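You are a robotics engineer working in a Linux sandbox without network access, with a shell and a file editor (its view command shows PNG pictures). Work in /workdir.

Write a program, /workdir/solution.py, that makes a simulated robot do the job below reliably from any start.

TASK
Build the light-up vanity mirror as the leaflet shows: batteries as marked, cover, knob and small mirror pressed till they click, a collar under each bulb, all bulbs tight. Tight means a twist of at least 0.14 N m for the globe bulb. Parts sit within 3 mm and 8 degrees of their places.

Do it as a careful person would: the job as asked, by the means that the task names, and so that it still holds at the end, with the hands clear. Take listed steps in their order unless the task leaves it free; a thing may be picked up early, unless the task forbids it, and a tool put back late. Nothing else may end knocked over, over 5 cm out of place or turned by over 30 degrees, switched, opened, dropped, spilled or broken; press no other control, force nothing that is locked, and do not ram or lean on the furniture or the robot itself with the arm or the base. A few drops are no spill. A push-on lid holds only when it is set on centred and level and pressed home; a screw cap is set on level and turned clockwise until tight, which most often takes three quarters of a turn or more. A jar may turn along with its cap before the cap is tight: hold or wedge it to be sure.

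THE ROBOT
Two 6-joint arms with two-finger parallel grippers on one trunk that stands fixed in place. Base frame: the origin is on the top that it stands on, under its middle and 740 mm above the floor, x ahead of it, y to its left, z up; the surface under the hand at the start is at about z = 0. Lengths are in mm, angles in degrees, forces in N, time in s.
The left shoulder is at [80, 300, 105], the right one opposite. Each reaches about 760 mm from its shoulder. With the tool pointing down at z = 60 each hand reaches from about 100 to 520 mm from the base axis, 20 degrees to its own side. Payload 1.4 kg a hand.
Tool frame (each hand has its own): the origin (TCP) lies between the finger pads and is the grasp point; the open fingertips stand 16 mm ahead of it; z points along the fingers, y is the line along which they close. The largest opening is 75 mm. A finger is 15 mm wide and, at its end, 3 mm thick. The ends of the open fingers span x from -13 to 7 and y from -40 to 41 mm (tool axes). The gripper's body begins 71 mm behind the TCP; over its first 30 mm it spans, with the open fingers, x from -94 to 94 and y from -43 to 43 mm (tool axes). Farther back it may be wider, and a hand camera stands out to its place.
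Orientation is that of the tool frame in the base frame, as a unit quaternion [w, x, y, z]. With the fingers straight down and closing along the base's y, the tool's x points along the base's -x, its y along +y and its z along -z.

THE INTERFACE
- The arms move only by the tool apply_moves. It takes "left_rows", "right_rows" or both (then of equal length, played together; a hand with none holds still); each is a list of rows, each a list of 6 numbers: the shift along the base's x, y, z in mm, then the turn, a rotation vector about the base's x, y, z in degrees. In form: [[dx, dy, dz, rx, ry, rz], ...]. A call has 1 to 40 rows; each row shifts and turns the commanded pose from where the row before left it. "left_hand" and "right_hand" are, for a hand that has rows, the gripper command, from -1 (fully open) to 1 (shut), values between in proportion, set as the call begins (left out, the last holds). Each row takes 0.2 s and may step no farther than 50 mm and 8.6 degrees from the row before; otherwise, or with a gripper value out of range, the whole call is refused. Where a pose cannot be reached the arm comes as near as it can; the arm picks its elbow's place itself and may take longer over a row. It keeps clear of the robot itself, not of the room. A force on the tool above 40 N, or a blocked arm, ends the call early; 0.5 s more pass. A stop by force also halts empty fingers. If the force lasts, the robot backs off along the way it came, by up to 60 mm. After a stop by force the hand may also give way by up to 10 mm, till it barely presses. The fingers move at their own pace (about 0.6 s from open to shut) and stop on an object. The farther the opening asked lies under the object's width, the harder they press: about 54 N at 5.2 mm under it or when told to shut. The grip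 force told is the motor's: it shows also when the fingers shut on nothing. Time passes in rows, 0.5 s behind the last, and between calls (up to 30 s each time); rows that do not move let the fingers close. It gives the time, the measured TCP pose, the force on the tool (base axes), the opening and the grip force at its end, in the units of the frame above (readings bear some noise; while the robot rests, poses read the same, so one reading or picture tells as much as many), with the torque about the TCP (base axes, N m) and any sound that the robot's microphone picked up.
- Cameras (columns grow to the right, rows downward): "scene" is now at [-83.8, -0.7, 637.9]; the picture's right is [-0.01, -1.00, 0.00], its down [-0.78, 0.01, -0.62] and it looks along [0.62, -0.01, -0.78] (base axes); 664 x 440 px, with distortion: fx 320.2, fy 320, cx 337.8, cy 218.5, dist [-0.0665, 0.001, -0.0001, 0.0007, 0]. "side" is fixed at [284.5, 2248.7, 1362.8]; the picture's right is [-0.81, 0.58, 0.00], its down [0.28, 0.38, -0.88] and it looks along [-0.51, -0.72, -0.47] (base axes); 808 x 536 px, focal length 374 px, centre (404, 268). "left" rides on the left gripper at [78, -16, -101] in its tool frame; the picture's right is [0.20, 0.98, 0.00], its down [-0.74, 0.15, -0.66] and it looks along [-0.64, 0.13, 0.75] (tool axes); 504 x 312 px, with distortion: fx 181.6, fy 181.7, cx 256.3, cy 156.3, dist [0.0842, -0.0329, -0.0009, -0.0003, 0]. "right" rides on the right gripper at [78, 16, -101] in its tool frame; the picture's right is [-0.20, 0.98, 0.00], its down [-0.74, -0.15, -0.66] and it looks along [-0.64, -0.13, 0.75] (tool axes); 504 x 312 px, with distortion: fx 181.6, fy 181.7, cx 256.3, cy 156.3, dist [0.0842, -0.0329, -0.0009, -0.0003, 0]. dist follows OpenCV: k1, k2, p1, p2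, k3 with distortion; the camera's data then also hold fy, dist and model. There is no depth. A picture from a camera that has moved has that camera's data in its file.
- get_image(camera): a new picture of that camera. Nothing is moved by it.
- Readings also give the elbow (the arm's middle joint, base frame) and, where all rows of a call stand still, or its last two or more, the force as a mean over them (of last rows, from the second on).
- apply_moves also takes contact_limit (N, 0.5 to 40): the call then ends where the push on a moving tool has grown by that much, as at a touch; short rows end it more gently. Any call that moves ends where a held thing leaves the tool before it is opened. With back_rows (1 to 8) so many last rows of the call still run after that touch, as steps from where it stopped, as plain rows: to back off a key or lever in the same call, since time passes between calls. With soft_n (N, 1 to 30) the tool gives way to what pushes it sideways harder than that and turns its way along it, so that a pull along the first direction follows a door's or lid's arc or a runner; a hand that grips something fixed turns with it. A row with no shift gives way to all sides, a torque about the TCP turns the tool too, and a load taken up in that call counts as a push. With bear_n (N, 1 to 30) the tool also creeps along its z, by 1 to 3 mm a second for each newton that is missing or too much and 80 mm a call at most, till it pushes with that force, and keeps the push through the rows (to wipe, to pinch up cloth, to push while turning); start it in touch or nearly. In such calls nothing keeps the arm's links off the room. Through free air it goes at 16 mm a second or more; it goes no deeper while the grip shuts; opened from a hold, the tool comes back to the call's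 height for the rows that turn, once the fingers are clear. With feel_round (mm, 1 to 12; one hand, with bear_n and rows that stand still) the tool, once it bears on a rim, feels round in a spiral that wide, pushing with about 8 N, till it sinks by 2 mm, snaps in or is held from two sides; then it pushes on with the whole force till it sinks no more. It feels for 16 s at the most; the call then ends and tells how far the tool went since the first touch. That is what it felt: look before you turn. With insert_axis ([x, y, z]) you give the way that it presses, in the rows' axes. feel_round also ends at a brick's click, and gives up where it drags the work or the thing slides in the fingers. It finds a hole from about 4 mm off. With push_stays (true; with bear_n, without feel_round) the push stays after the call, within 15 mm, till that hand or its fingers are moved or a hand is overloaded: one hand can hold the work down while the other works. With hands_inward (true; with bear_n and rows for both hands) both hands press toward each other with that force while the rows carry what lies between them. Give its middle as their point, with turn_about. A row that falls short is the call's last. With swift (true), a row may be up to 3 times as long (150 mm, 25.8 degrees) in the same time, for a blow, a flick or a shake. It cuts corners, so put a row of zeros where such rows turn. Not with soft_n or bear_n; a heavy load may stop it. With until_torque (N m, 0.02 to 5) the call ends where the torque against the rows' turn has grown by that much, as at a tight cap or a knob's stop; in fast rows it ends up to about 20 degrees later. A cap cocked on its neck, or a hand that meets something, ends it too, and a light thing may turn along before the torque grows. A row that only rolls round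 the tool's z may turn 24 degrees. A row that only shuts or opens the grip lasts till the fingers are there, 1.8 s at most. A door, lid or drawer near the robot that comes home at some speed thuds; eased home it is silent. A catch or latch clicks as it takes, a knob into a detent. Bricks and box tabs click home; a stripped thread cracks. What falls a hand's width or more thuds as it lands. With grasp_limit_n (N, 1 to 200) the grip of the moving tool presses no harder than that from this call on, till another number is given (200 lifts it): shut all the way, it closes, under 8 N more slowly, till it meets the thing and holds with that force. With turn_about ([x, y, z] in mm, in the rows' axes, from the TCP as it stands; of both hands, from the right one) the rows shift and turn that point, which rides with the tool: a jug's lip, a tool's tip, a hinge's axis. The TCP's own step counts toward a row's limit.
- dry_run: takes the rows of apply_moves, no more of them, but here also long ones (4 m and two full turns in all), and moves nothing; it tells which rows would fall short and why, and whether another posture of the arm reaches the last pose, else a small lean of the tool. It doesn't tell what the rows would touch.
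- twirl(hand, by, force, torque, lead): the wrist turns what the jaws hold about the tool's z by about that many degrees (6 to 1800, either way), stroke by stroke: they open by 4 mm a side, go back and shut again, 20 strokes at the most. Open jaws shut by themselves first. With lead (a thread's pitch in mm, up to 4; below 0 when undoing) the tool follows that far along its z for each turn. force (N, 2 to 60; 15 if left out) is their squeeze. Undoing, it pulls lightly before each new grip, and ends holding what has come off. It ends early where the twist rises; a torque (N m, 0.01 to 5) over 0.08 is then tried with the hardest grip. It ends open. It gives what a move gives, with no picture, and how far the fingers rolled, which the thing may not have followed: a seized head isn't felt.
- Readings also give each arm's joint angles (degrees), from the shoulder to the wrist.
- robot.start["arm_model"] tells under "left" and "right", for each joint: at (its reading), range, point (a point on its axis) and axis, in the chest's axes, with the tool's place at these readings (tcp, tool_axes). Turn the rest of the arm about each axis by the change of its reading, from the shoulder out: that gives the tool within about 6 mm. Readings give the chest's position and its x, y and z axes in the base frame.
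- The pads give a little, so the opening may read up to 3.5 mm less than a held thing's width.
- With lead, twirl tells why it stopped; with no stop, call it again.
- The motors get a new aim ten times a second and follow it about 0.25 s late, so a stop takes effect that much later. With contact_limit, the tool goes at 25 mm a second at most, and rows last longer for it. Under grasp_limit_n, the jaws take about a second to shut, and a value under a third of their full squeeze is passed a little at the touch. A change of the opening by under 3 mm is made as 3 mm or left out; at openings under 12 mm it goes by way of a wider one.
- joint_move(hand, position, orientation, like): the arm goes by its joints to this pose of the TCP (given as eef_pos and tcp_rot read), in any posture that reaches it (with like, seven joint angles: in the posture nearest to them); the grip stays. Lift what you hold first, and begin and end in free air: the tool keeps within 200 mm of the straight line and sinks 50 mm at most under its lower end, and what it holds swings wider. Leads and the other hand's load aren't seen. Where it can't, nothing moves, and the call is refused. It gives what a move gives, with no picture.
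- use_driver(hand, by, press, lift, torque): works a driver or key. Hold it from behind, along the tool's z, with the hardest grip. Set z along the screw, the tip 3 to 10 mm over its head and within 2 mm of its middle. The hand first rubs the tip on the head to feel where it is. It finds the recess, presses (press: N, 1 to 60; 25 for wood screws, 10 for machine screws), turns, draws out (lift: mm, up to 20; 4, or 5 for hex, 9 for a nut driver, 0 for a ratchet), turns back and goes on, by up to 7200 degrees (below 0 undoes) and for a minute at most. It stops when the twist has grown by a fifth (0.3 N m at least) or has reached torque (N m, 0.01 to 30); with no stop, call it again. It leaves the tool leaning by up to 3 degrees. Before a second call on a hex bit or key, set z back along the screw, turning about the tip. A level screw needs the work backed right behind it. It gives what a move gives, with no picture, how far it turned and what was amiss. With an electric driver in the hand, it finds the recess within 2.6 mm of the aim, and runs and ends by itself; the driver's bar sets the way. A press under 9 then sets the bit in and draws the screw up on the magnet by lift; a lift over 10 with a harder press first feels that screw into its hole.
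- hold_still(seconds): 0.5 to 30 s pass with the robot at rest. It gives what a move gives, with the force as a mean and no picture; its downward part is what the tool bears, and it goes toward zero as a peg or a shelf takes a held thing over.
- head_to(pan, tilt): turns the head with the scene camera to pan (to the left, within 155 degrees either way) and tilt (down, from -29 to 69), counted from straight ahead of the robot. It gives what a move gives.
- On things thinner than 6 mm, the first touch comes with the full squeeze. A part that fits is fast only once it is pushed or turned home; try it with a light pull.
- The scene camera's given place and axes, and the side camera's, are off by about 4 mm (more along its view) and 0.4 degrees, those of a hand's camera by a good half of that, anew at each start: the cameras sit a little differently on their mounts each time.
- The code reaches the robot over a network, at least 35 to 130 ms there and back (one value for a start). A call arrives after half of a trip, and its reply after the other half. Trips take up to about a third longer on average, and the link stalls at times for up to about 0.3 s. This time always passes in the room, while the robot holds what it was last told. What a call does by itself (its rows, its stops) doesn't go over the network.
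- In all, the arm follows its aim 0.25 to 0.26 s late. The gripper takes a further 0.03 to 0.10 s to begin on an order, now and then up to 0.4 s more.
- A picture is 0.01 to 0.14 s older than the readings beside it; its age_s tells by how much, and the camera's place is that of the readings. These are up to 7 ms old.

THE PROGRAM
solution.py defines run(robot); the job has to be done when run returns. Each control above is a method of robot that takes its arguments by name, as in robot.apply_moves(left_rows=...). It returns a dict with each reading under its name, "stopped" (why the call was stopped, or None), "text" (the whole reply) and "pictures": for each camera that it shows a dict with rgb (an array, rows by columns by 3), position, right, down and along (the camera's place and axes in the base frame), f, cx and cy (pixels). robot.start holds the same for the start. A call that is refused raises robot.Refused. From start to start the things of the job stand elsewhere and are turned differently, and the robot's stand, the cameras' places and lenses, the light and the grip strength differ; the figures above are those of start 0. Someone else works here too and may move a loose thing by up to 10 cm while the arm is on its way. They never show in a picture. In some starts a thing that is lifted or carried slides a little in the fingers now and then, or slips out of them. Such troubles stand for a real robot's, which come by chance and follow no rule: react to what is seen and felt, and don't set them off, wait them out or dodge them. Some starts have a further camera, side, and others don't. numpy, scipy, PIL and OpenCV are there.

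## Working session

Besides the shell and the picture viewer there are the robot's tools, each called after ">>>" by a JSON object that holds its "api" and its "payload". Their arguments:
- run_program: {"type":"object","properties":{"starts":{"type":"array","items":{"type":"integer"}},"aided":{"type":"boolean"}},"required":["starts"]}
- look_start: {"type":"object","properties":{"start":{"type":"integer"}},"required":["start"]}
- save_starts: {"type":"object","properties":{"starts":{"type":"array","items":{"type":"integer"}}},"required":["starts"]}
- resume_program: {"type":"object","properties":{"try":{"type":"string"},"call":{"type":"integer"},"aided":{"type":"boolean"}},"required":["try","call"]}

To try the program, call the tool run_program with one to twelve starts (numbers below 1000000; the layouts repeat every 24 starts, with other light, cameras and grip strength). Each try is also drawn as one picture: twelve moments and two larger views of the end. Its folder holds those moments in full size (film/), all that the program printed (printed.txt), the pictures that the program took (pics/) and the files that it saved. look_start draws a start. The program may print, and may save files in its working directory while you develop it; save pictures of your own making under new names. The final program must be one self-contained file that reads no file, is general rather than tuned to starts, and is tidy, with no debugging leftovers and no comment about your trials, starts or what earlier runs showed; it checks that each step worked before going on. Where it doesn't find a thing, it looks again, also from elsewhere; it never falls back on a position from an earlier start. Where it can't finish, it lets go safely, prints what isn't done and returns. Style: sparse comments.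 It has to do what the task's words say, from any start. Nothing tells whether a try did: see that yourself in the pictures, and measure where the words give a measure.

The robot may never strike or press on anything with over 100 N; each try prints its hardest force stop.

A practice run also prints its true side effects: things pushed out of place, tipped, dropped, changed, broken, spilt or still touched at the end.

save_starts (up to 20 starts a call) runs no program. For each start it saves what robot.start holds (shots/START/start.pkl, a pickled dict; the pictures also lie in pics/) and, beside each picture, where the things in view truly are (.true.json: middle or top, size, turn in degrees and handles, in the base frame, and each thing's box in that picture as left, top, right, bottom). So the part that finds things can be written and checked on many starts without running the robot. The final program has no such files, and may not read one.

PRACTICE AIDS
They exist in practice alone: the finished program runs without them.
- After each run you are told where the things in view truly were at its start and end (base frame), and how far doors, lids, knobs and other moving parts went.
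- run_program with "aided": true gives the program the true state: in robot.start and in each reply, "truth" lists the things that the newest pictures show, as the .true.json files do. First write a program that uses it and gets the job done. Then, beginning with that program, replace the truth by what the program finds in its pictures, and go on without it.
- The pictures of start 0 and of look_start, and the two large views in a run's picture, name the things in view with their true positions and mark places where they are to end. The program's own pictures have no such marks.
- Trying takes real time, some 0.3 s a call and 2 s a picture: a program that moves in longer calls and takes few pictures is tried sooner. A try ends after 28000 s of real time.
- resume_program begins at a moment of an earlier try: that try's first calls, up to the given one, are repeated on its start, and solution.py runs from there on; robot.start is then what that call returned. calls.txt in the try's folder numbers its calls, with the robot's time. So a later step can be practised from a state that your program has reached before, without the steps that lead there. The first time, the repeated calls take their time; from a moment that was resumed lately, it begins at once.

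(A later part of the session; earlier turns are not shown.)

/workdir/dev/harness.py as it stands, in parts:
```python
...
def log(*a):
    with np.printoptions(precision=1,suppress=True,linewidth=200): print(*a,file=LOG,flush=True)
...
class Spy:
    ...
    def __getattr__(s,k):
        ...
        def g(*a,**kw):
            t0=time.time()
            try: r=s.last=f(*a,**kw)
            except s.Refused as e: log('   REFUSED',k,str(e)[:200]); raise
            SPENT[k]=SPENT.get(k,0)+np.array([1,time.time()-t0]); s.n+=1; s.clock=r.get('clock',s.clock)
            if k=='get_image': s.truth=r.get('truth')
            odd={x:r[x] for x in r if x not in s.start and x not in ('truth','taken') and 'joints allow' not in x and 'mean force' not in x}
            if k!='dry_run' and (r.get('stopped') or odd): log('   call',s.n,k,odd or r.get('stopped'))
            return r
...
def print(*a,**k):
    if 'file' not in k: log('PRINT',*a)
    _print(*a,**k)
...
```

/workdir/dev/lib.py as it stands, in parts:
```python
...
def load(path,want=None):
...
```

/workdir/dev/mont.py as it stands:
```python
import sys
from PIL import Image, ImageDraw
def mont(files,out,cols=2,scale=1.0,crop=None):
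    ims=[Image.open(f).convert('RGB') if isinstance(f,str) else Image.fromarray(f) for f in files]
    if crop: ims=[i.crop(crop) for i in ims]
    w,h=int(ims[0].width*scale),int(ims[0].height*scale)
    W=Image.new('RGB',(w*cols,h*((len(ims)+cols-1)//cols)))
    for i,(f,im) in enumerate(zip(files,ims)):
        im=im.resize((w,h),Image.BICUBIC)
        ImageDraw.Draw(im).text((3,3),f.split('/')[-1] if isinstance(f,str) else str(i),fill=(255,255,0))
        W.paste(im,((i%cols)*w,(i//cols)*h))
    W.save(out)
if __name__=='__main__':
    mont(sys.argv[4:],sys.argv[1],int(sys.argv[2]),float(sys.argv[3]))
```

```bash
cd /workdir && cat src/f_bench.py src/f_find.py
```

```text
# ------------------------------------- the bench: what is where, and getting about

class Bench:
    """Tracks the frame and the arms' errors in one Kalman filter, and plans free moves."""

    def __init__(self, robot):
        self.robot, self.random = robot, np.random.default_rng(0)
        n = len(ERROR_MEAN)
        self.x = np.r_[ERROR_MEAN, ERROR_MEAN, 0, 0, 0]
        self.P = np.diag(np.r_[ERROR_SD, ERROR_SD, 0, 0, 0] ** 2)
        self.slots = {'left': np.arange(n), 'right': np.arange(n, 2 * n)}
        self.arms = [Arm(robot, 'left', self.x[:n]), Arm(robot, 'right', self.x[n:2 * n])]
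        self.board, self.surveyed, self.parts, self.seats = None, False, [], []
        self.suspects, self.snags = [], []

    def frame(self, x=None):
        x = self.x[-3:] if x is None else x
        return pose((x[0], x[1], 0)) @ turn(Z, x[2])

    def doubt(self, shift, spin):
        self.P[-3:, -3:] += np.diag([shift, shift, spin]) ** 2

    def other(self, arm):
        return self.arms[arm is self.arms[0]]

    def arm_solids(self, arm, a):
        return [Solid(pose(ball[:3]), (0, 0, 0), ball[3]) for ball in body_balls(arm, a, np.array([[-10, 0, -80, 115.]]))]

    def solids(self, arm, without=()):
        solids = [Solid(pose((-10, 0, 300)), (60, 300))]
        for a in self.arms:
            solids += [Solid(a.base() @ pose((5, 0, 70)), (52, 70)), Solid(a.base(), (24, 79, 47), 25)]
        if arm:
            solids += self.arm_solids(self.other(arm), self.other(arm).angles())
        if self.board is None:
            return solids + [Solid(pose(), (900, 1500, 125)), Solid(pose((1000, 0, 0)), (490, 1500, 280))]
        solids += board_solids(self.board) + frame_solids(self.frame())
        if arm and not self.surveyed:
            solids.append(Solid(pose(), (900, 1500, 90)))
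        return solids + [s for part in self.parts if part not in without and not part.holder
                         for s in part.solids()]

    def hand(self, arm, opening=None):
        balls = hand_balls(arm, arm.opening if opening is None else opening)
        return np.vstack([balls, carried(arm.held.T, arm.held.balls)]) if arm.held else balls

    def room(self, arm, a, hand=None, solids=None):
        hand = self.hand(arm) if hand is None else hand
        outer = clearance(body_balls(arm, a, hand), self.solids(arm) if solids is None else solids)
        return np.minimum(outer, inner_room(a, hand) + 10)

    def route(self, arm, start, goal, hand):
        solids = self.solids(arm)
        ends = self.room(arm, np.array([start, goal]), hand, solids)
        up = lambda a, k: np.clip(a + k * np.array([0, -1, -.2, .2, 0, 0]), LOW + 4, HIGH - 4)
        folded = lambda a: np.r_[a[0], HOME[1:4], a[4:]]
        vias = [[]] + [via for k in (4, 9, 16, 26) for via in
                       ([up(start, k)], [up(goal, k)], [up(start, k), up(goal, k)],
                        [up((start + goal) / 2, k)], [up(start, k), folded(goal)],
                        [folded(start), up(goal, k)])]
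        vias += [[up(start, 9), folded(start), folded(goal), up(goal, 9)]]
        vias += [[up(start, 5), np.clip((start + goal) / 2 + self.random.normal(0, 25, 6), LOW + 4, HIGH - 4),
                  up(goal, 5)] for _ in range(40)]
        corners = [np.array([start, *via, goal]) for via in vias]
        best = (-np.inf, None)
        for c in sorted(corners, key=lambda c: norm(np.diff(c, axis=0) * [1, 1, 1, .6, .5, .4], axis=1).sum()):
            path = np.vstack([np.linspace(a, b, int(abs(b - a).max() / 2.5) + 2)[1:] for a, b in zip(c, c[1:])])
            way = np.cumsum(norm(np.diff(forward(np.vstack([start, path]))[:, :3, 3], axis=0), axis=1))
            need = np.minimum(26, np.minimum(ends[0] + .25 * way, ends[1] + .25 * (way[-1] - way)))
            spare = (self.room(arm, path, hand, solids) - need).min()
            if spare > -3:
                return path
            if spare > best[0]:
                best = (spare, path)
        if best[0] < -14:
            raise Trouble('no free way')
        return best[1]

    def travel(self, arm, goal, rest=1):
        arm.learn(arm.glide(self.route(arm, arm.angles(), goal, self.hand(arm)), rest=rest))

    def park(self, arm):
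        if abs(arm.angles() - arm.home).max() > 4:
            self.travel(arm, arm.home, 0)

    def lookouts(self, arm, target, distance, tilt, count=2500):
        """Joint angles from which the camera sees the target above the fingertips."""
        draw = lambda a, b: self.random.uniform(a, b, count)
        T = (pose(target) @ turn(Z, draw(0, 360)) @ turn(Y, 180 - tilt * np.sqrt(draw(0, 1)))
             @ turn(Z, draw(0, 360)) @ pose(np.outer(draw(*distance), -Z))
             @ turn(X, draw(-28, -14)) @ turn(Y, draw(-22, 22)))
        a = arm.solve(T @ inv(arm.mount()))
        keep = arm.margin(a) > 4
        return a[keep], T[keep]

    def best_lookout(self, arm, a, cost):
        a = a[np.argsort(cost + .1 * norm((a - arm.angles()) * [1, 1, 1, .6, .5, .4], axis=1))]
        for some in np.array_split(a, len(a) // 100 + 1):
            free = self.room(arm, some) > 28
            if free.any():
                return some[free][0]
        return None

    def face(self, arm, target, distance, tilt=60):
        self.park(self.other(arm))
        a, T = self.lookouts(arm, target, distance, tilt)
        a = self.best_lookout(arm, a, angle(T[:, :3, 3] - target, Z)) if len(a) else None
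        if a is not None:
            self.travel(arm, a)
        return a is not None

    def blank(self, arm, rgb=None):
        view = View(arm, np.zeros((*arm.size, 3)) if rgb is None else rgb, arm.camera(arm.state(), arm.errors))
        view.block(carried(arm.tool(), group) for group in hand_groups(arm, arm.opening))
        return view

    def snap(self, arm):
        view = self.blank(arm, self.robot.get_image(camera=arm.name)['pictures'][arm.name]['rgb'])
        for a in self.arms:
            balls = body_balls(a, a.angles(), np.array([[-20, 0, -75, 95.]]))
            view.block([balls[:3], balls[3:8]] + ([] if a is arm else [balls[8:]]))
        return view

    def look(self, arm):
        view = self.snap(arm)
        self.register(view)
        return view

    def register(self, view):
        """Correct the filter by the frame's edges, if the view shows enough of them."""
        arm, frame = view.arm, self.frame()
        slots = np.r_[self.slots[arm.name], np.arange(len(self.x) - 3, len(self.x))]
        self.P[slots[:6], slots[:6]] += .012 ** 2
        self.doubt(.05, .02)
        seen_as = lambda x: frame @ inv(self.frame(x[-3:])) @ arm.camera(view.state, x[:-3])
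        view.T = guess = seen_as(self.x[slots])
        view.local = None
        H = np.zeros((6, len(self.x)))
        H[:, slots] = np.array([gap(seen_as(self.x[slots] + .01 * e), guess) for e in np.eye(len(slots))]).T / .01
        S = H @ self.P @ H.T + np.diag([.3] * 3 + [.07] * 3) ** 2
        probes = apply(frame, PROBES)
        shown = view.shows(probes)
        if shown.sum() < 25:
            return False
        depth = view.depth.copy()
        view.block(part.spheres(arm.tool()) for part in self.parts if part.holder in (None, arm))
        steps = self.random.multivariate_normal(np.zeros(6), S, 12)
        blur = np.mean([norm(view.project(probes[shown], moved(guess, s)) - view.project(probes[shown]), axis=1)
                        for s in steps])
        if blur > 4:
            view.T = moved(guess, self.search(view, probes, S))
        told, good, total = fit_frame(view, frame, guess, S, (5, 3, 2, 2) if blur > 1.5 else (3, 2, 2))
        step, view.depth = gap(view.T, guess), depth
        view.quality = good, total, step @ np.linalg.solve(S, step)
        if good < max(20, .4 * total) or view.quality[2] > 45:
            view.T = guess
            return False
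        gain = self.P @ H.T @ np.linalg.inv(S)
        self.x += gain @ step
        self.P -= gain @ (S - np.linalg.inv(np.linalg.inv(S) + told / 2)) @ gain.T
        self.P = (self.P + self.P.T) / 2
        view.local = inv(frame) @ view.T
        view.T = self.frame() @ view.local
        for part in self.parts:
            if part.place is not None:
                part.T = self.frame() @ part.sitting()
        return True

    def search(self, view, probes, S):
        """A rough camera correction, by ever narrower random draws."""
        mean, spread = np.zeros(6), S * 1.5
        for blur, count in ((3, 2500), (2, 1000), (1.5, 600), (1, 600)):
            steps = self.random.multivariate_normal(mean, spread, count)
            score = probe_scores(view, apply(inv(moved(view.T, steps)), probes), blur)
            top = steps[np.argsort(-score)[:14]]
            mean, spread = top[0], np.cov(top.T) * .6 + spread * .03
        return mean

    def find_frame(self, view):
        """Look for the frame anywhere on the table."""
        spots = np.array(list(itertools.product(range(150, 560, 12), range(-800, 800, 12), range(-30, 31, 10))))
        spots = spots[view.shows(spots * [1, 1, 0])]
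        frames = pose(spots * [1, 1, 0]) @ turn(Z, spots[:, 2])
        score = np.concatenate([probe_scores(view, apply(inv(view.T) @ T, PROBES), 2.5)
                                for T in np.array_split(frames, len(frames) // 2000 + 1)]) if len(spots) else []
        x, P = self.x.copy(), self.P.copy()
        for _ in range(3):
            if not len(spots) or score.max() < .3:
                break
            best = spots[score.argmax()]
            self.x[-3:], self.P[-3:], self.P[:, -3:] = best, 0, 0
            self.doubt(25, 5)
            if self.register(view) and view.quality[0] > max(70, .55 * view.quality[1]):
                return True
            self.x[:], self.P = x, P.copy()
            score[norm(spots[:, :2] - best[:2], axis=1) < 40] = 0
        return False

    def balance(self, view):
        points = apply(self.frame(), PROBES[PROBE_TONES > 0])
        colours = sample(view.rgb, view.project(points[view.shows(points)]))
        view.arm.white = np.percentile(colours, 65, axis=0).astype(np.float32)
        view.maps = {}

    def gauge(self, arm, rgb):
        """Place the camera on the hand by the outline of the open fingers."""
        slots, view = self.slots[arm.name][23:29], View(arm, rgb, arm.mount())
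        points, tangents, outward = finger_edges(arm.opening)
        information, shift = np.diag(ERROR_SD[23:29] ** -2), np.zeros(6)
        for reach in (6, 4, 3, 2):
            found, n, strength, _ = view.edges(points, tangents, outward, 'light', 1, reach)
            residuals = lambda x: ((view.project(points, moved(view.T, x)) - found) * n).sum(1)[strength > .025]
            x, told, r = solve_pose(residuals, 6, information, -shift, reach / 5, 3)
            shift, view.T = shift + x, moved(view.T, x)
        if (abs(r) < .4).sum() > 35:
            self.x[slots] = shift
            self.P[np.ix_(slots, slots)] = np.linalg.inv(information + told / 2)

    def calibrate(self):
        for arm in self.arms:
            self.gauge(arm, self.robot.start['pictures'][arm.name]['rgb'])
            arm.glide(np.linspace(arm.angles(), arm.angles() - [0, 12, 0, 0, 0, 0], 4)[1:])
            arm.glide(np.linspace(arm.angles(), arm.home, 20)[1:], **{f'{arm.name}_hand': .9})
        for y, x in ((150, 280), (450, 280), (-200, 280), (-500, 280), (0, 200), (300, 380), (650, 250),
                     (-300, 380), (100, 400), (-700, 250)):
            arm = self.arms[y < 0]
            if self.face(arm, np.array([x, y, 0.]), (380, 460), 45) and self.find_frame(view := self.snap(arm)):
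                break
            self.park(arm)
        else:
            raise Trouble('the mirror frame is not to be seen')
        self.board, views = self.frame(), [view]
        for arm in (arm, self.other(arm)):
            self.park(self.other(arm))
            taken = np.zeros((0, 6))
            for k in range(9):
                middle = apply(self.frame(), [(-30, 0, 30)])[0]
                a, T = self.lookouts(arm, middle, (340, 520) if k < 2 else (220, 420), 58, 6000)
                novelty = norm((a[:, None] - taken) * [1, 1, 1, 1, 1, .6], axis=2).min(1, initial=90)
                a = self.best_lookout(arm, a, .025 * angle(T[:, :3, 3] - middle, Z) ** 2 - novelty) if len(a) else None
                if a is None:
                    continue
                self.travel(arm, a)
                view = self.snap(arm)
                if self.register(view):
                    self.balance(view)
                    views.append(view)
                    self.board = self.frame()
                taken = np.vstack([taken, a])
                if sum(v.arm is arm for v in views) >= 6:
                    break
        return views

    def cells(self, on_frame=False):
        cells = apply(self.board, spots(range(-320, 281, 25), range(-525, 526, 25), 20))
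        free = clearance(np.c_[cells + 40 * Z, 0 * cells[:, 0]][:, None], self.solids(None, self.parts)) > 0
        return cells[free & (cells[:, 0] > 0) & (on_frame | (frame_solids(self.frame())[0].distance(cells) > 0))]

    def survey(self, cells):
        """Pictures that show each of the cells from two or more places."""
        need, views = np.full(len(cells), 1.5), []

        def worth(T):
            sight = T[..., None, :3, 3] - cells
            far = norm(sight, axis=-1)
            hidden = np.any([board_solids(self.board)[1].distance(cells + k * sight) < 10 for k in (.15, .35, .6)], 0)
            return np.minimum(1, (330 / far) ** 2 * (sight[..., 2] / far) ** 1.5) * ~hidden

        for arm in sorted(self.arms, key=lambda a: abs(a.angles() - a.home).max() < 4):
            own = cells[:, 1] * arm.foot[1, 3] > 0
            if not own.any():
                continue
            self.park(self.other(arm))
            targets = self.random.choice(cells[own], 70)
            a, T = map(np.concatenate, zip(*(self.lookouts(arm, t, (230, 380), 60, 150) for t in targets)))
            keep = self.random.permutation(len(a))[:500]
            keep = keep[self.room(arm, a[keep]) > 40]
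            a, T = a[keep], T[keep]
            blank = self.blank(arm)
            p = apply(inv(T), cells)
            gives = worth(T) * blank.shows(apply(blank.T, p.reshape(-1, 3)).reshape(p.shape))
            gives *= gives > .15
            for _ in range(8):
                gain = np.minimum(gives, need)[:, own].sum(1)
                if not len(gain) or gain.max() < 9:
                    break
                best = (gain - .05 * norm(a - arm.angles(), axis=1)).argmax()
                self.travel(arm, a[best])
                views.append(self.look(arm))
                need = np.maximum(0, need - gives[best] * views[-1].shows(cells))
                gives[norm(T[:, :3, 3] - T[best, :3, 3], axis=1) < 70] = 0
        self.surveyed = True
        return views

    def floor(self, points):
        return support(self.board, self.frame(), points)

    def settle(self, part, T, views, reaches):
        """Fit a resting part; it is taken to lie level unless it looks much more like being propped up."""
        floors = self.floor(apply(T, part.balls[:, :3]))
        mean = pose((*T[:2, 3], floors.mean() + part.half)) @ turn(Z, heading(T[:3, 0]))
        start, loose = T, mean
        if isinstance(part, Bulb):
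            for stand in self.stands():
                if norm(stand - T[:3, 3]) < 13:
                    mean = pose((*T[:2, 3], stand[2]))
                    return fit_part(part, pose(T[:3, 3]), views, mean, (9, 9, 2, .2, .2, .2), reaches)
            tilt = np.degrees(np.arccos(np.clip((floors[0] - floors[-1] + 12.2) / 43, -1, 1)))
            loose, mean = T, pose((*T[:2, 3], floors[0] + part.half)) @ turn(Z, heading(T[:3, 2])) @ turn(Y, tilt)
            T = pose(T[:3, 3], mean[:3, :3])
        level = fit_part(part, T, views, mean, (9, 9, 1.8, 1.5, 1.5, 9), reaches)
        propped = fit_part(part, start, views, loose, (9, 9, 5, 12, 12, 9), (3, *reaches))
        return propped if propped[1] > level[1] + (.1 if np.ptp(floors) == 0 else 0) else level

    def stands(self):
        """Where the globe of a loose, upright bulb can be."""
        return np.vstack([apply(self.board, [(*xy, 57) for xy in RACK_HOLES]),
                          apply(self.frame(), [(*xy, Bulb.lodge) for xy in SOCKETS])])

    def grounded(self, part):
        """The part's pose, lifted out of what it lies on."""
        floors = [s for s in self.solids(None, self.parts) if s.floor]
        return raised(part.T, max(0, -clearance(part.spheres(None), floors)))

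    def candidates(self, kind, cells, views):
        rest = pose(cells + np.outer(self.floor(cells) + kind.half, Z))
        if kind is Bulb:
            holes = [p for p in self.stands() if norm(cells[:, :2] - p[:2], axis=1).min() < 15]
            p = np.vstack([rest[:, :3, 3], rest[:, :3, 3] + 13 * Z, *holes])
            p = p[colour_scores([('white', 1, 8 * circle(3))], pose(p), views) > .5]
            score = globe_scores(p, views)
            return [neck_pose(p[i], views, min(BOARD_TOP, self.floor(p[i]))) for i in peaks(score, p, 25, 12, .2)]
        if len(kind.yaws) > 1:
            middle = [(kind.marks[0][0], 1, np.array([(0, 0, kind.half / 2)]))]
            rest = rest[colour_scores(middle, rest, views) > .4]
            rest = rest[::1 + len(rest) // 1500]
            rest = (rest[:, None] @ turn(Z, kind.yaws)).reshape(-1, 4, 4)
        else:
            colour, _, points = kind.marks[0]
            rest = rest[colour_scores([(colour, 1, points[::4])], rest, views) > .15]
        score = colour_scores(kind.marks, rest, views)
        return [rest[i] for i in peaks(score, rest[:, :3, 3], 14, 2 * kind.count + 3, .25)]

    def examine(self, part, views, reaches=(3, 2, 2)):
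        """Refit a resting part, and score how surely it lies there."""
        part.T, share = self.settle(part, part.T, views, reaches)
        part.score = share * min(1, colour_scores(part.marks, part.T[None], views)[0] + .25)
        return part.score

    def loose(self):
        return [part for part in self.parts if part.place is None and not part.holder]

    def detect(self, cells, views, kinds=KINDS):
        """All loose parts that the views show near the cells, best first."""
        fine = (cells[:, None] * [1, 1, 0] + spots(*[np.arange(-10.5, 11, 4.2)] * 2, 0)).reshape(-1, 3)
        fixed = [s for s in self.solids(None, self.parts) if not s.floor]
        fitted = [part for part in self.parts if part.place is not None]
        found, kept = [], []
        for kind in kinds:
            for part in map(kind, self.candidates(kind, fine, views)):
                near = best_views(part, part.T, views, 4)
                if not near or self.examine(part, near) < .2:
                    continue
                free = lambda solids: all(s.distance(part.T[:3, 3]) > part.half - 4 for s in solids)
                if (part.score > .5 or free(fixed)) and all(free(p.solids()) for p in fitted):
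                    found.append(part)
        for part in sorted(found, key=lambda p: -p.score):
            if not any(map(part.overlaps, kept)):
                kept.append(part)
        return kept

    def scan(self, cells, views=()):
        """Look the cells over and renew what is known of the loose parts there."""
        views = [*views, *self.survey(cells)]
        for view in views:
            view.T = view.arm.camera(view.state, view.arm.errors) if view.local is None else self.frame() @ view.local
        found = self.detect(cells, views)
        for old in self.loose():
            same = [part for part in found if part.overlaps(old)]
            for part in same:
                part.failures = old.failures
            if same or norm(cells[:, :2] - old.T[:2, 3], axis=1).min() < 18:
                self.parts.remove(old)
        self.parts += found
        for kind in KINDS:
            same = sorted((p for p in self.parts if type(p) is kind), key=lambda p: -p.score - (p.place is not None))
            self.parts = [p for p in self.parts if p not in same[kind.count:] or p.score > .45]
```

```bash
cd /workdir && sed -i "s/x not in ('truth','taken')/x not in ('truth','taken','stops so far')/" dev/harness.py && for r in runs/029_*; do [ -f $r/log.txt ] && sed -i "/{'stops so far': [0-9]*}/d" $r/log.txt; done
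seg(){ awk -v a="$2" -v b="$3" 'index($0,a){f=1} f{print} f&&index($0,b){exit}' $1/log.txt | sed -E 's/ +/ /g' | cut -c1-150; }
cat > dev/seg.sh <<'E'
#!/bin/bash
awk -v a="$2" -v b="$3" 'index($0,a){f=1} f{print} f&&index($0,b){exit}' /workdir/runs/$1/log.txt | sed -E 's/ +/ /g; s/\[ /[/g' | cut -c1-${4:-150}
E
chmod +x dev/seg.sh; dev/seg.sh 029_start3 "call 830" "not home"; echo; dev/seg.sh 029_start32 "call 1078" "does not go in" | head -60
```

```text
PLAN bulb right cost 31 spread 60 tilts 28 45 [-259.4 -159.9 20. -74. 73.5] -> [-45. 138. 78.] 0s call 830
 spot 833 0.55 [-271.7 -155.3 16.6] t73 true [-273, -156, 16] y116 t74
 spot 835 0.42 [-272. -154.2 16.7] t73 true [-273, -156, 16] y116 t74
 shut 39.2 z 23.1 [-2.9 -1.5 0.2]
 weigh 840 [-0.8 -0.2 -1.1 3.1 -6.8 -3.4] 0.67 38.7
 sight 842 [-47.7 137.5 99.4] lean 3.1 true [-48, 135, 100] y-106 t7 | 31/44 0.66
 sight 844 [-46.6 136.4 86.9] lean 1.3 true [-45, 135, 87] y-106 t10 | 28/46 0.51
 peck 2 [-45. 138. 93.5] -> [-44.5 142.8 89.7 59.9 1.5] [-1.1, -1.8, 1.0]
 go [-43.6 143. 88.7 59.8 1. ] [-1.4, -4.1, 1.7]
 sight 848 [-43.2 143.5 75.7] lean 1.5 true [-44, 141, 76] y-106 t9 | 29/42 0.53
 call 849 apply_moves {'heard': 'thud'}
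 confirm 855 False 0.21 [-0. 1.7 0.1] 0.0 true [26, 138, 65] y121 t0
PRINT trying again: the bulb is not home

PLAN bulb left cost 28 spread 60 tilts 33 40 [3.6 -336.3 28. 137.4 73.5] -> [-45. 138. 78.] 0s call 1078
 spot 1082 0.85 [14. -338.1 24.7] t73 true [13, -338, 25] y10 t74
 spot 1084 0.76 [14.2 -339.1 24.9] t72 true [13, -338, 25] y10 t74
 shut 39.2 z 29.9 [1.9 -7.5 -0.2]
 weigh 1089 [0.2 -1.1 -1.3 0.3 -0.7 -1.8] 0.46 38.7
 sight 1091 [-46.9 138.7 106.4] lean 4.0 true [-47, 139, 106] y133 t6 | 42/77 0.72
 sight 1093 [-46.7 137.7 96.1] lean 1.4 true [-47, 138, 96] y133 t2 | 39/75 0.72
 peck 7 [-45. 138. 93.5] -> [-49.2 137.6 96.1 -45.4 3.9] [-1.5, -1.8, 3.2]
 peck 7 [-46.5 138.5 95.1] -> [-49.4 137.9 96.1 -45.7 4.2] [-2.1, -1.9, 4.0]
 peck 7 [-46.5 138.5 95.1] -> [-49.4 137.5 96.4 -45.5 4.5] [-0.3, -1.9, 2.5]
 peck 7 [-46.5 138.5 95.1] -> [-50.5 139.6 96.1 -45.6 3.8] [-0.9, -1.4, 2.9]
 peck 7 [-46.5 138.5 95.1] -> [-49.8 137.5 95.7 -45.4 4.1] [-2.0, -1.6, 4.2]
 sight 1130 [-50. 135.1 92.9] lean 1.8 true [-50, 135, 93] y133 t4 | 39/74 0.79
 peck 7 [-46.5 138.5 95.1] -> [-49.4 135.3 96. -45.4 4.7] [-1.3, -2.0, 2.3]
 peck 7 [-46.5 138.5 95.1] -> [-49.4 141.1 95.7 -45.7 3.5] [-1.9, -1.6, 3.2]
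 peck 7 [-46.5 138.5 95.1] -> [-49.7 139. 95.8 -45.7 4.2] [-1.0, -2.9, 2.2]
 peck 5 [-46.5 138.5 95.1] -> [-47.5 139.7 95.8 -45.9 3.7] [-0.3, -2.3, 2.6]
 peck 7 [-46. 138.5 95.1] -> [-48.2 138.8 95.8 -45.3 4.2] [-1.2, -1.6, 3.7]
 sight 1165 [-47.6 135.2 94.9] lean 0.8 true [-48, 135, 95] y133 t3 | 38/73 0.77
 peck 7 [-46. 138.5 95.1] -> [-48. 138.4 95.8 -45.8 3.5] [-0.1, -1.2, 3.3]
 peck 7 [-46. 138.5 95.1] -> [-48. 136.4 95.4 -45.7 5.1] [-0.2, -1.9, 2.5]
 peck 7 [-46. 138.5 95.1] -> [-50.8 141.5 95.9 -45.7 3.6] [-1.1, -1.3, 3.5]
 peck 7 [-46. 138.5 95.1] -> [-48.8 138.9 95.7 -45.7 4.1] [-1.1, -1.9, 3.0]
 peck 7 [-46. 138.5 95.1] -> [-48.7 138.5 95.7 -45.8 4. ] [-2.3, -1.8, 4.1]
 sight 1202 [-48.4 132.8 96.2] lean 0.9 true [-49, 133, 96] y133 t3 | 39/74 0.75
 peck 7 [-46. 138.5 95.1] -> [-48.9 137.2 96.4 -45.2 4. ] [-0.1, -1.0, 3.5]
 peck 7 [-46. 138.5 95.1] -> [-48.6 140.5 95.9 -45.8 4.1] [-0.7, -2.1, 2.0]
 peck 7 [-46. 138.5 95.1] -> [-47.1 134.7 96.3 -46.1 4.6] [-1.2, -1.1, 2.0]
 peck 7 [-46. 138.5 95.1] -> [-49. 140.6 95.9 -45.8 4.2] [-0.6, -1.5, 1.7]
 peck 7 [-46. 138.5 95.1] -> [-49.4 139.5 95.8 -45.7 4.7] [-1.0, -1.5, 4.2]
 sight 1239 [-48.8 135.5 95.8] lean 1.0 true [-49, 135, 95] y133 t4 | 37/74 0.78
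PRINT trying again: the bulb does not go in
```

```bash
cd /workdir && cat src/b_arm.py; cat dev/show.py; cat dev/lib.py
```

```text
# -------------------------------------------------------------------- arms

STIFFNESS = np.radians([80, 80, 80, 10, 10, 10])
FRICTION = np.array([.26, .22, .22, .5, .4, .4])
HOME = np.array([0, -25, 5, 70, 0, 0.])
# Joint offsets, compliance, backlash, base shift, base tilt, camera shift, camera turn.
ERROR_MEAN = np.r_[[0] * 6, [.05] * 3, [.23] * 3, [.14] * 6, 0, 0, 0, 0, -.7, [0] * 6]
ERROR_SD = np.r_[[1.5] * 6, [.022] * 3, [.05] * 3, [.045] * 6, 8, 3, 2, .25, .45, [2] * 3, [.18] * 3]


class Trouble(Exception):
    pass


class Arm:
    """One arm. Angles and poses are true ones, corrected by the estimated errors."""

    def __init__(self, robot, name, errors):
        self.robot, self.name, self.errors = robot, name, errors
        side = 1 if name == 'right' else -1
        self.signs = np.array([side, 1, 1, 1, -side, side])
        model, chest = robot.start['arm_model'][name], robot.start['chest position']
        self.foot = pose(np.add(model['point'][0], chest) * [1, 1, 0])
        shot = robot.start['pictures'][name]
        eye = pose(shot['position'], Rotation.from_matrix(
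            np.c_[shot['right'], shot['down'], shot['along']]).as_matrix())
        self.lens = [shot[k] for k in ('f', 'fy', 'cx', 'cy', 'dist')]
        self.size, self.white = shot['rgb'].shape[:2], np.full(3, 200, np.float32)
        self.home = HOME - [25 * side, 0, 0, 0, 0, 0]
        self.held, self.fix, self.clicked, self.adrift = None, np.eye(4), False, False
        self.drag = np.c_[FRICTION, np.zeros(6)]
        self.drag_doubt = np.tile(np.diag([.12, .25]) ** 2, (6, 1, 1))
        self.take(robot.start)
        self.command = self.read.copy()
        self.given_mount = inv(self.foot @ forward(self.read)) @ eye

    def take(self, reply):
        self.reply = reply
        get = lambda key: np.array(reply[f'{self.name}_{key}'], float)
        a = (get('joint angles')[[0, 1, 3, 4, 5, 6]] - [0, 0, 90, 0, 90, 0]) * self.signs
        T = pose(get('eef_pos'), Rotation.from_quat(np.roll(get('tcp_rot'), -1)).as_matrix())
        J = jacobian(a)
        self.read = a + np.linalg.solve(J.T @ J + np.eye(6), J.T @ gap(T, self.foot @ forward(a)))
        self.opening = float(get('opening'))
        heard = str(reply.get('heard'))
        self.clicked = 'snap' in heard or 'click' in heard or self.clicked and 'pop' not in heard

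    def twist(self, torque, errors):
        slack = np.tanh(torque / [.33, .33, .33, .11, .11, .11])
        return errors[:6] + errors[6:12] * torque + errors[12:18] * slack

    def base(self, errors=None):
        errors = self.errors if errors is None else errors
        return moved(self.foot, np.r_[errors[18:23], 0])

    def mount(self, errors=None):
        errors = self.errors if errors is None else errors
        return moved(self.given_mount, errors[23:29])

    def state(self):
        """Read angles and the torque that the joints carry."""
        return self.read, weight_torque(self.read + self.errors[:6]) - self.effort()

    def effort(self):
        """The motors' torque beyond the weight. A stretched elbow strays from its command unloaded."""
        lead = self.command - self.read - self.drag[:, 1]
        stray = (lead[2] - np.clip(lead[2], -.5, .5)) * (self.read[2] < -30)
        return STIFFNESS * (lead - stray * np.array([0, -.49, 1, -.51, 0, 0]))

    def angles(self):
        read, torque = self.state()
        return read + self.twist(torque, self.errors)

    def tool(self, a=None):
        return self.base() @ forward(self.angles() if a is None else a)

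    def camera(self, state, errors):
        a = state[0] + self.twist(state[1], errors)
        return self.base(errors) @ forward(a) @ self.mount(errors)

    def solve(self, T):
        return inverse(inv(self.base()) @ T)

    def margin(self, a):
        read = a - self.errors[:6]
        return np.nan_to_num(np.minimum(read - LOW, HIGH - read).min(-1), nan=-99)

    def aim(self, a, lead=0, push=None):
        """The command that holds the joints at a against friction and an outer force."""
        effort = STIFFNESS * lead
        if push is not None:
            effort = effort + np.degrees(jacobian(a)[:3].T @ push) / 1000
        command = a - self.twist(weight_torque(a) - effort, self.errors) + effort / STIFFNESS + self.drag[:, 1]
        return np.clip(command, LOW + .3, HIGH - .3)

    def send(self, commands, **options):
        rows = []
        for command in commands:
            row = gap(forward(command), forward(self.command))
            parts = int(max(norm(row[:3]) / 49.5, norm(row[3:]) / 8.5)) + 1
            rows += [(row / parts).tolist()] * parts
            self.command = command
        for i in range(0, len(rows), 40):
            self.take(self.robot.apply_moves(**{f'{self.name}_rows': rows[i:i + 40]}, **options))
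            if self.reply['stopped'] or any('out of reach' in key for key in self.reply):
                self.command, self.adrift = self.read.copy(), True
                raise Trouble(f'the {self.name} arm was stopped: {self.reply["stopped"] or "out of reach"}')

    def friction(self, a):
        return self.drag[:, 0] + .05 * abs(weight_torque(a))

    def learn(self, motion):
        """Update each moving joint's friction and sag from how far it trails in free air."""
        surprise = self.effort() / STIFFNESS - np.sign(motion[-1]) * self.friction(self.read)
        steady = (abs(motion[-1]) > .06) & (abs(motion[-3:].sum(0)) > .7)
        for j in np.flatnonzero(steady & (abs(surprise) < .9) & (self.read[2] > -35)):
            h, P = np.array([np.sign(motion[-1, j]), 1]), self.drag_doubt[j] + np.diag([.01, .03]) ** 2
            gain = P @ h / (h @ P @ h + .14 ** 2)
            self.drag[j] += gain * surprise[j]
            self.drag_doubt[j] = P - np.outer(gain, h @ P)

    def glide(self, route, step=32, spin=7, push=None, rest=0, **options):
        """Pass through joint angles, slowing at the end and leading the friction."""
        route = np.vstack([self.angles(), route])
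        T = forward(route)
        sizes = [max(norm(g[:3]) / step, norm(g[3:]) / spin, abs(d).max() / spin)
                 for g, d in zip(map(gap, T[1:], T), np.diff(route, axis=0))]
        marks = np.r_[0, np.cumsum(np.maximum(sizes, 1e-6))]
        total = marks[-1]
        count = int(np.ceil(total + (2 if total > 2 else 0)))
        while True:
            speed = np.minimum(np.minimum(np.arange(count) + .8, np.arange(count, 0, -1) - .5), 2.2)
            at = np.cumsum(speed) / speed.sum() * total
            path = np.array([np.interp(at, marks, column) for column in route.T]).T
            motion = np.diff(np.vstack([route[0], path]), axis=0)
            leads = self.friction(path[-1]) * np.clip(motion / .03, -1, 1)
            commands = [self.aim(a, lead, push) for a, lead in zip(path, leads)]
            T = forward([self.command] + commands)
            if all(norm(g[:3]) < 49 and norm(g[3:]) < 8.5 for g in map(gap, T[1:], T)):
                self.send(commands + commands[-1:] * rest, **options)
                return motion
            count += 1 + count // 8

    def straight(self, T, start=None):
        start = self.tool() if start is None else start
        g = gap(T, start)
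        count = int(max(norm(g[:3]) / 12, norm(g[3:]) / 5)) + 1
        return self.solve(np.array([moved(start, g * k / count) for k in range(1, count + 1)]))
exec(open('dev/lib.py').read())
ims=[]; kw=eval('dict('+(sys.argv[2] if len(sys.argv)>2 else '')+')'); cols=kw.pop('cols',5)
for path,idx in eval(sys.argv[1]).items():
    D,B,V=load(path,lambda d:d['n'] in idx); ims+=[fitcrop(V[i],**kw) for i in idx if i in V]
mont(ims,'v/a.png',cols,1)
import sys,time,pickle,glob,os
os.chdir('/workdir'); sys.path.insert(0,'dev')
_f=f'/tmp/all{os.getpid()}.py'; open(_f,'w').write(''.join(open(f).read() for f in sorted(glob.glob('src/[a-z]_*.py'))+['dev/fake.py']).replace('~keep','np.logical_not(keep)')); exec(compile(open(_f).read(),_f,'exec'))
np.set_printoptions(precision=2,suppress=True,linewidth=220)
from mont import mont
from PIL import Image
import types
sys.modules['kit']=_m=types.ModuleType('kit'); _m.__dict__.update({c.__name__:c for c in (Battery,Cover,Knob,Mirror,Collar,Bulb,Arm,Seat,Grasp)})
def load(path,want=None):
    if not path.startswith('runs'): path='runs/%03d_start%s'%(int(path.split('/')[0]),path.split('/')[1])
    D=pickle.load(open(path+'/log.pkl','rb')); seed=int(path.split('start')[-1]); R=Fake(seed); B=Assembly(R)
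    B.x[:]=D['x'];B.P=D['P'];B.board=D['board']; V={}; B.surveyed=True
    for a,w,l,m in zip(B.arms,D['white'],D['lens'],D['mount']): a.white,a.lens,a.given_mount=w,l,m
    fs=sorted((f for f in glob.glob(path+'/pics/*.png') if not os.path.basename(f).startswith('000_')),key=lambda f:int(os.path.basename(f).split('_')[0]))
    fs=fs[len(fs)-len(D['views']):] if len(fs)>=len(D['views']) else fs
    for d,f in zip(D['views'],fs):
        if want and not want(d): continue
        rgb=np.array(Image.open(f).convert('RGB'))
        a=B.arms[d['h']=='right']; v=View(a,rgb,d['T']); v.raw=rgb; v.depth=cv2.imdecode(d['depth'],-1).astype(np.float32); v.file=f
        for k in ('state','opening','local','quality','truth','n','fits','held','mount'): setattr(v,k,d[k])
        v.frame=d.get('frame'); v.extra=d.get('extra'); V[v.n]=v
    B.W=B.board@inv(R.F); B.F=R.F
    return D,B,V
def draw(v,pts=(),scale=1,mask=False,crop=None,text=''):
    im=v.raw.copy()
    if mask: im[v.depth<1000,2]=160
    im=cv2.resize(im,None,fx=scale,fy=scale,interpolation=cv2.INTER_CUBIC)
    for P,c in pts:
        for u in (v.project(P) if P.shape[-1]==3 else P).reshape(-1,2): cv2.circle(im,tuple((((u+.5)*scale-.5)*8).astype(int)),6,c,-1,cv2.LINE_AA,3)
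    if crop is not None:
        u=(v.project(np.array(crop[0]))+.5)*scale; h=crop[1]; im=cv2.getRectSubPix(im,(2*h,2*h),(float(round(u[0]))+.5,float(round(u[1]))+.5))
    if text: cv2.putText(im,text,(2,im.shape[0]-4),0,.4,(255,255,0))
    return im
NAMES={'globe bulb':'Bulb','dimmer knob':'Knob','battery':'Battery','magnifying mirror':'Mirror','battery cover':'Cover','bulb collar':'Collar'}
def centre(p,T=None):
    T=p.T if T is None else T
    return apply(T,[(0,0,-13 if isinstance(p,Bulb) else 0)])[0]
def marks_of(v,p,T=None):
    P,t,o=p.outline(p.T if T is None else T,v.T[:3,3]); f,nn,st,shown=v.edges(P,t,o,'tones',0,2); r=((f-v.project(P))*nn).sum(1); g=st>.022
    return [(P[g&(abs(r)<.7)],(0,255,0)),(P[g&(abs(r)>=.7)],(0,120,255)),(P[shown&~g],(255,0,0))]
def fitcrop(v,scale=3,h=130,k=0,outline=True,full=False):
    if not v.fits: return draw(v,[],scale,crop=None if full else (v.T[:3,3]+v.T[:3,2]*100,h),text=str(v.n))
    n,Tc,sh=v.fits[k]; p=globals()[n](v.T@Tc)
    return draw(v,marks_of(v,p) if outline else [],scale,crop=None if full else (centre(p),h),text=f'{v.n} {n} {sh:.2f} reg{v.local is not None}')
```

```bash
cd /workdir && python dev/show.py "{'29/3':[842,844,848,851],'29/32':[1091,1093,1130,1165]}" "scale=1.0,full=True,cols=2,outline=False" && python - <<'E'
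import pickle,numpy as np
np.set_printoptions(precision=2,suppress=True,linewidth=200)
H=pickle.load(open('/workdir/runs/029_start32/hover.pkl','rb'))
for h in H:
    if 1092<h[1]<1108:
        name,n,step,c0,r0,a0,goal,drag,c1,r1,a1=h
        print(n,'goal',goal,'err',a1-goal,'move',goal-a0,'lead',c1-r1)
print(drag.T)
E
```

```text
1093 goal [ 38.11 -38.75  49.45  57.92 -34.01  65.99] err [ 0.82 -0.31 -1.34  2.34 -0.63  0.96] move [-1.34 -3.22  4.33 -4.89  1.29 -1.64] lead [-0.6   0.19  0.23 -2.06  1.13 -1.52]
1094 goal [ 37.94 -38.41  49.34  57.58 -33.95  65.79] err [ 0.26  0.47 -1.15  2.18 -0.24  0.77] move [-0.99  0.65  1.23 -2.68  0.69 -1.16] lead [-0.1   0.7   0.04 -1.91  0.77 -1.34]
1095 goal [ 38.11 -38.48  49.36  57.75 -34.01  65.99] err [ 0.1   0.   -1.24  2.04  0.05  0.66] move [-0.09 -0.54  1.16 -2.01  0.18 -0.57] lead [ 0.04 -0.1   0.13 -1.78  0.49 -1.24]
1096 goal [ 37.99 -38.53  49.38  57.7  -33.97  65.86] err [ 0.02 -0.08 -1.23  2.05  0.08  0.59] move [-0.22 -0.05  1.26 -2.1  -0.01 -0.8 ] lead [ 0.11  0.2   0.12 -1.78 -0.07 -1.17]
1097 goal [ 38.06 -38.48  49.36  57.72 -34.    65.94] err [ 0.4   0.59 -1.25  2.1  -0.28  0.62] move [ 0.05  0.12  1.21 -2.02 -0.1  -0.51] lead [ 0.42  0.61  0.14 -1.84 -0.17 -1.19]
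1098 goal [ 38.01 -38.53  49.38  57.72 -33.98  65.88] err [ 0.15 -0.31 -1.25  2.    0.11  0.53] move [-0.45 -0.64  1.27 -2.1   0.29 -0.67] lead [-0.01  0.19  0.14 -1.74  0.43 -1.11]
1099 goal [ 38.17 -32.41  48.13  59.72 -33.87  66.42] err [ 0.38 -1.16 -1.66  2.13  0.12  0.61] move [0.   6.42 0.   0.   0.   0.  ] lead [ 0.21  1.95 -0.06 -1.03 -0.06 -0.55]
1100 goal [ 38.66 -38.86  49.08  58.74 -34.19  66.61] err [ 0.73 -0.01 -1.57  2.23 -0.57  0.62] move [ 0.11 -5.28  2.61 -3.11 -0.44 -0.41] lead [ 0.3  -0.08  0.45 -1.96  0.11 -1.2 ]
1101 goal [ 38.51 -38.61  49.    58.48 -34.15  66.45] err [ 0.28  0.39 -1.4   2.46 -0.1   0.56] move [-0.88  0.26  1.49 -2.49  0.62 -0.78] lead [-0.12  0.56  0.29 -2.18  0.64 -1.14]
1102 goal [ 38.58 -38.53  48.96  58.48 -34.17  66.53] err [ 0.3  -0.13 -1.34  2.1  -0.24  0.56] move [-0.21 -0.31  1.37 -2.46  0.08 -0.48] lead [-0.14  0.02  0.23 -1.83  0.77 -1.14]
1103 goal [ 38.61 -38.67  49.01  58.59 -34.18  66.56] err [-0.26  0.01 -1.23  1.66  0.24  0.01] move [-0.28 -0.01  1.39 -1.99  0.24 -0.54] lead [ 0.41  0.43  0.12 -1.41  0.1  -0.64]
1104 goal [ 38.68 -38.65  49.    58.63 -34.2   66.64] err [ 0.8   0.2  -1.3   1.75 -0.29  1.58] move [ 0.34 -0.    1.22 -1.62 -0.26  0.07] lead [ 0.25  0.28  0.2  -1.5  -0.16 -0.86]
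1105 goal [ 38.29 -38.94  49.13  58.54 -34.07  66.2 ] err [ 0.57 -0.15 -1.4   1.9  -0.38  1.18] move [-1.19 -0.49  1.44 -1.84  0.42 -2.02] lead [-0.38  0.04  0.29 -1.64  0.89 -1.73]
1106 goal [ 38.86 -32.22  47.73  60.44 -34.45  67.38] err [ 0.45 -0.71 -1.52  1.99 -0.09  0.69] move [0.   6.87 0.   0.   0.   0.  ] lead [ 0.15  1.52 -0.19 -0.9   0.13 -0.62]
1107 goal [ 38.66 -38.86  49.08  58.74 -34.19  66.61] err [ 0.43  0.09 -1.55  2.26 -0.31  0.64] move [-0.66 -5.93  2.86 -3.68  0.34 -1.46] lead [-0.25 -0.17  0.44 -1.98  0.83 -1.21]
[[ 0.34  0.53  0.31  0.79  0.47  0.59]
 [ 0.46  0.45 -1.67  0.98  0.05 -0.04]]
```

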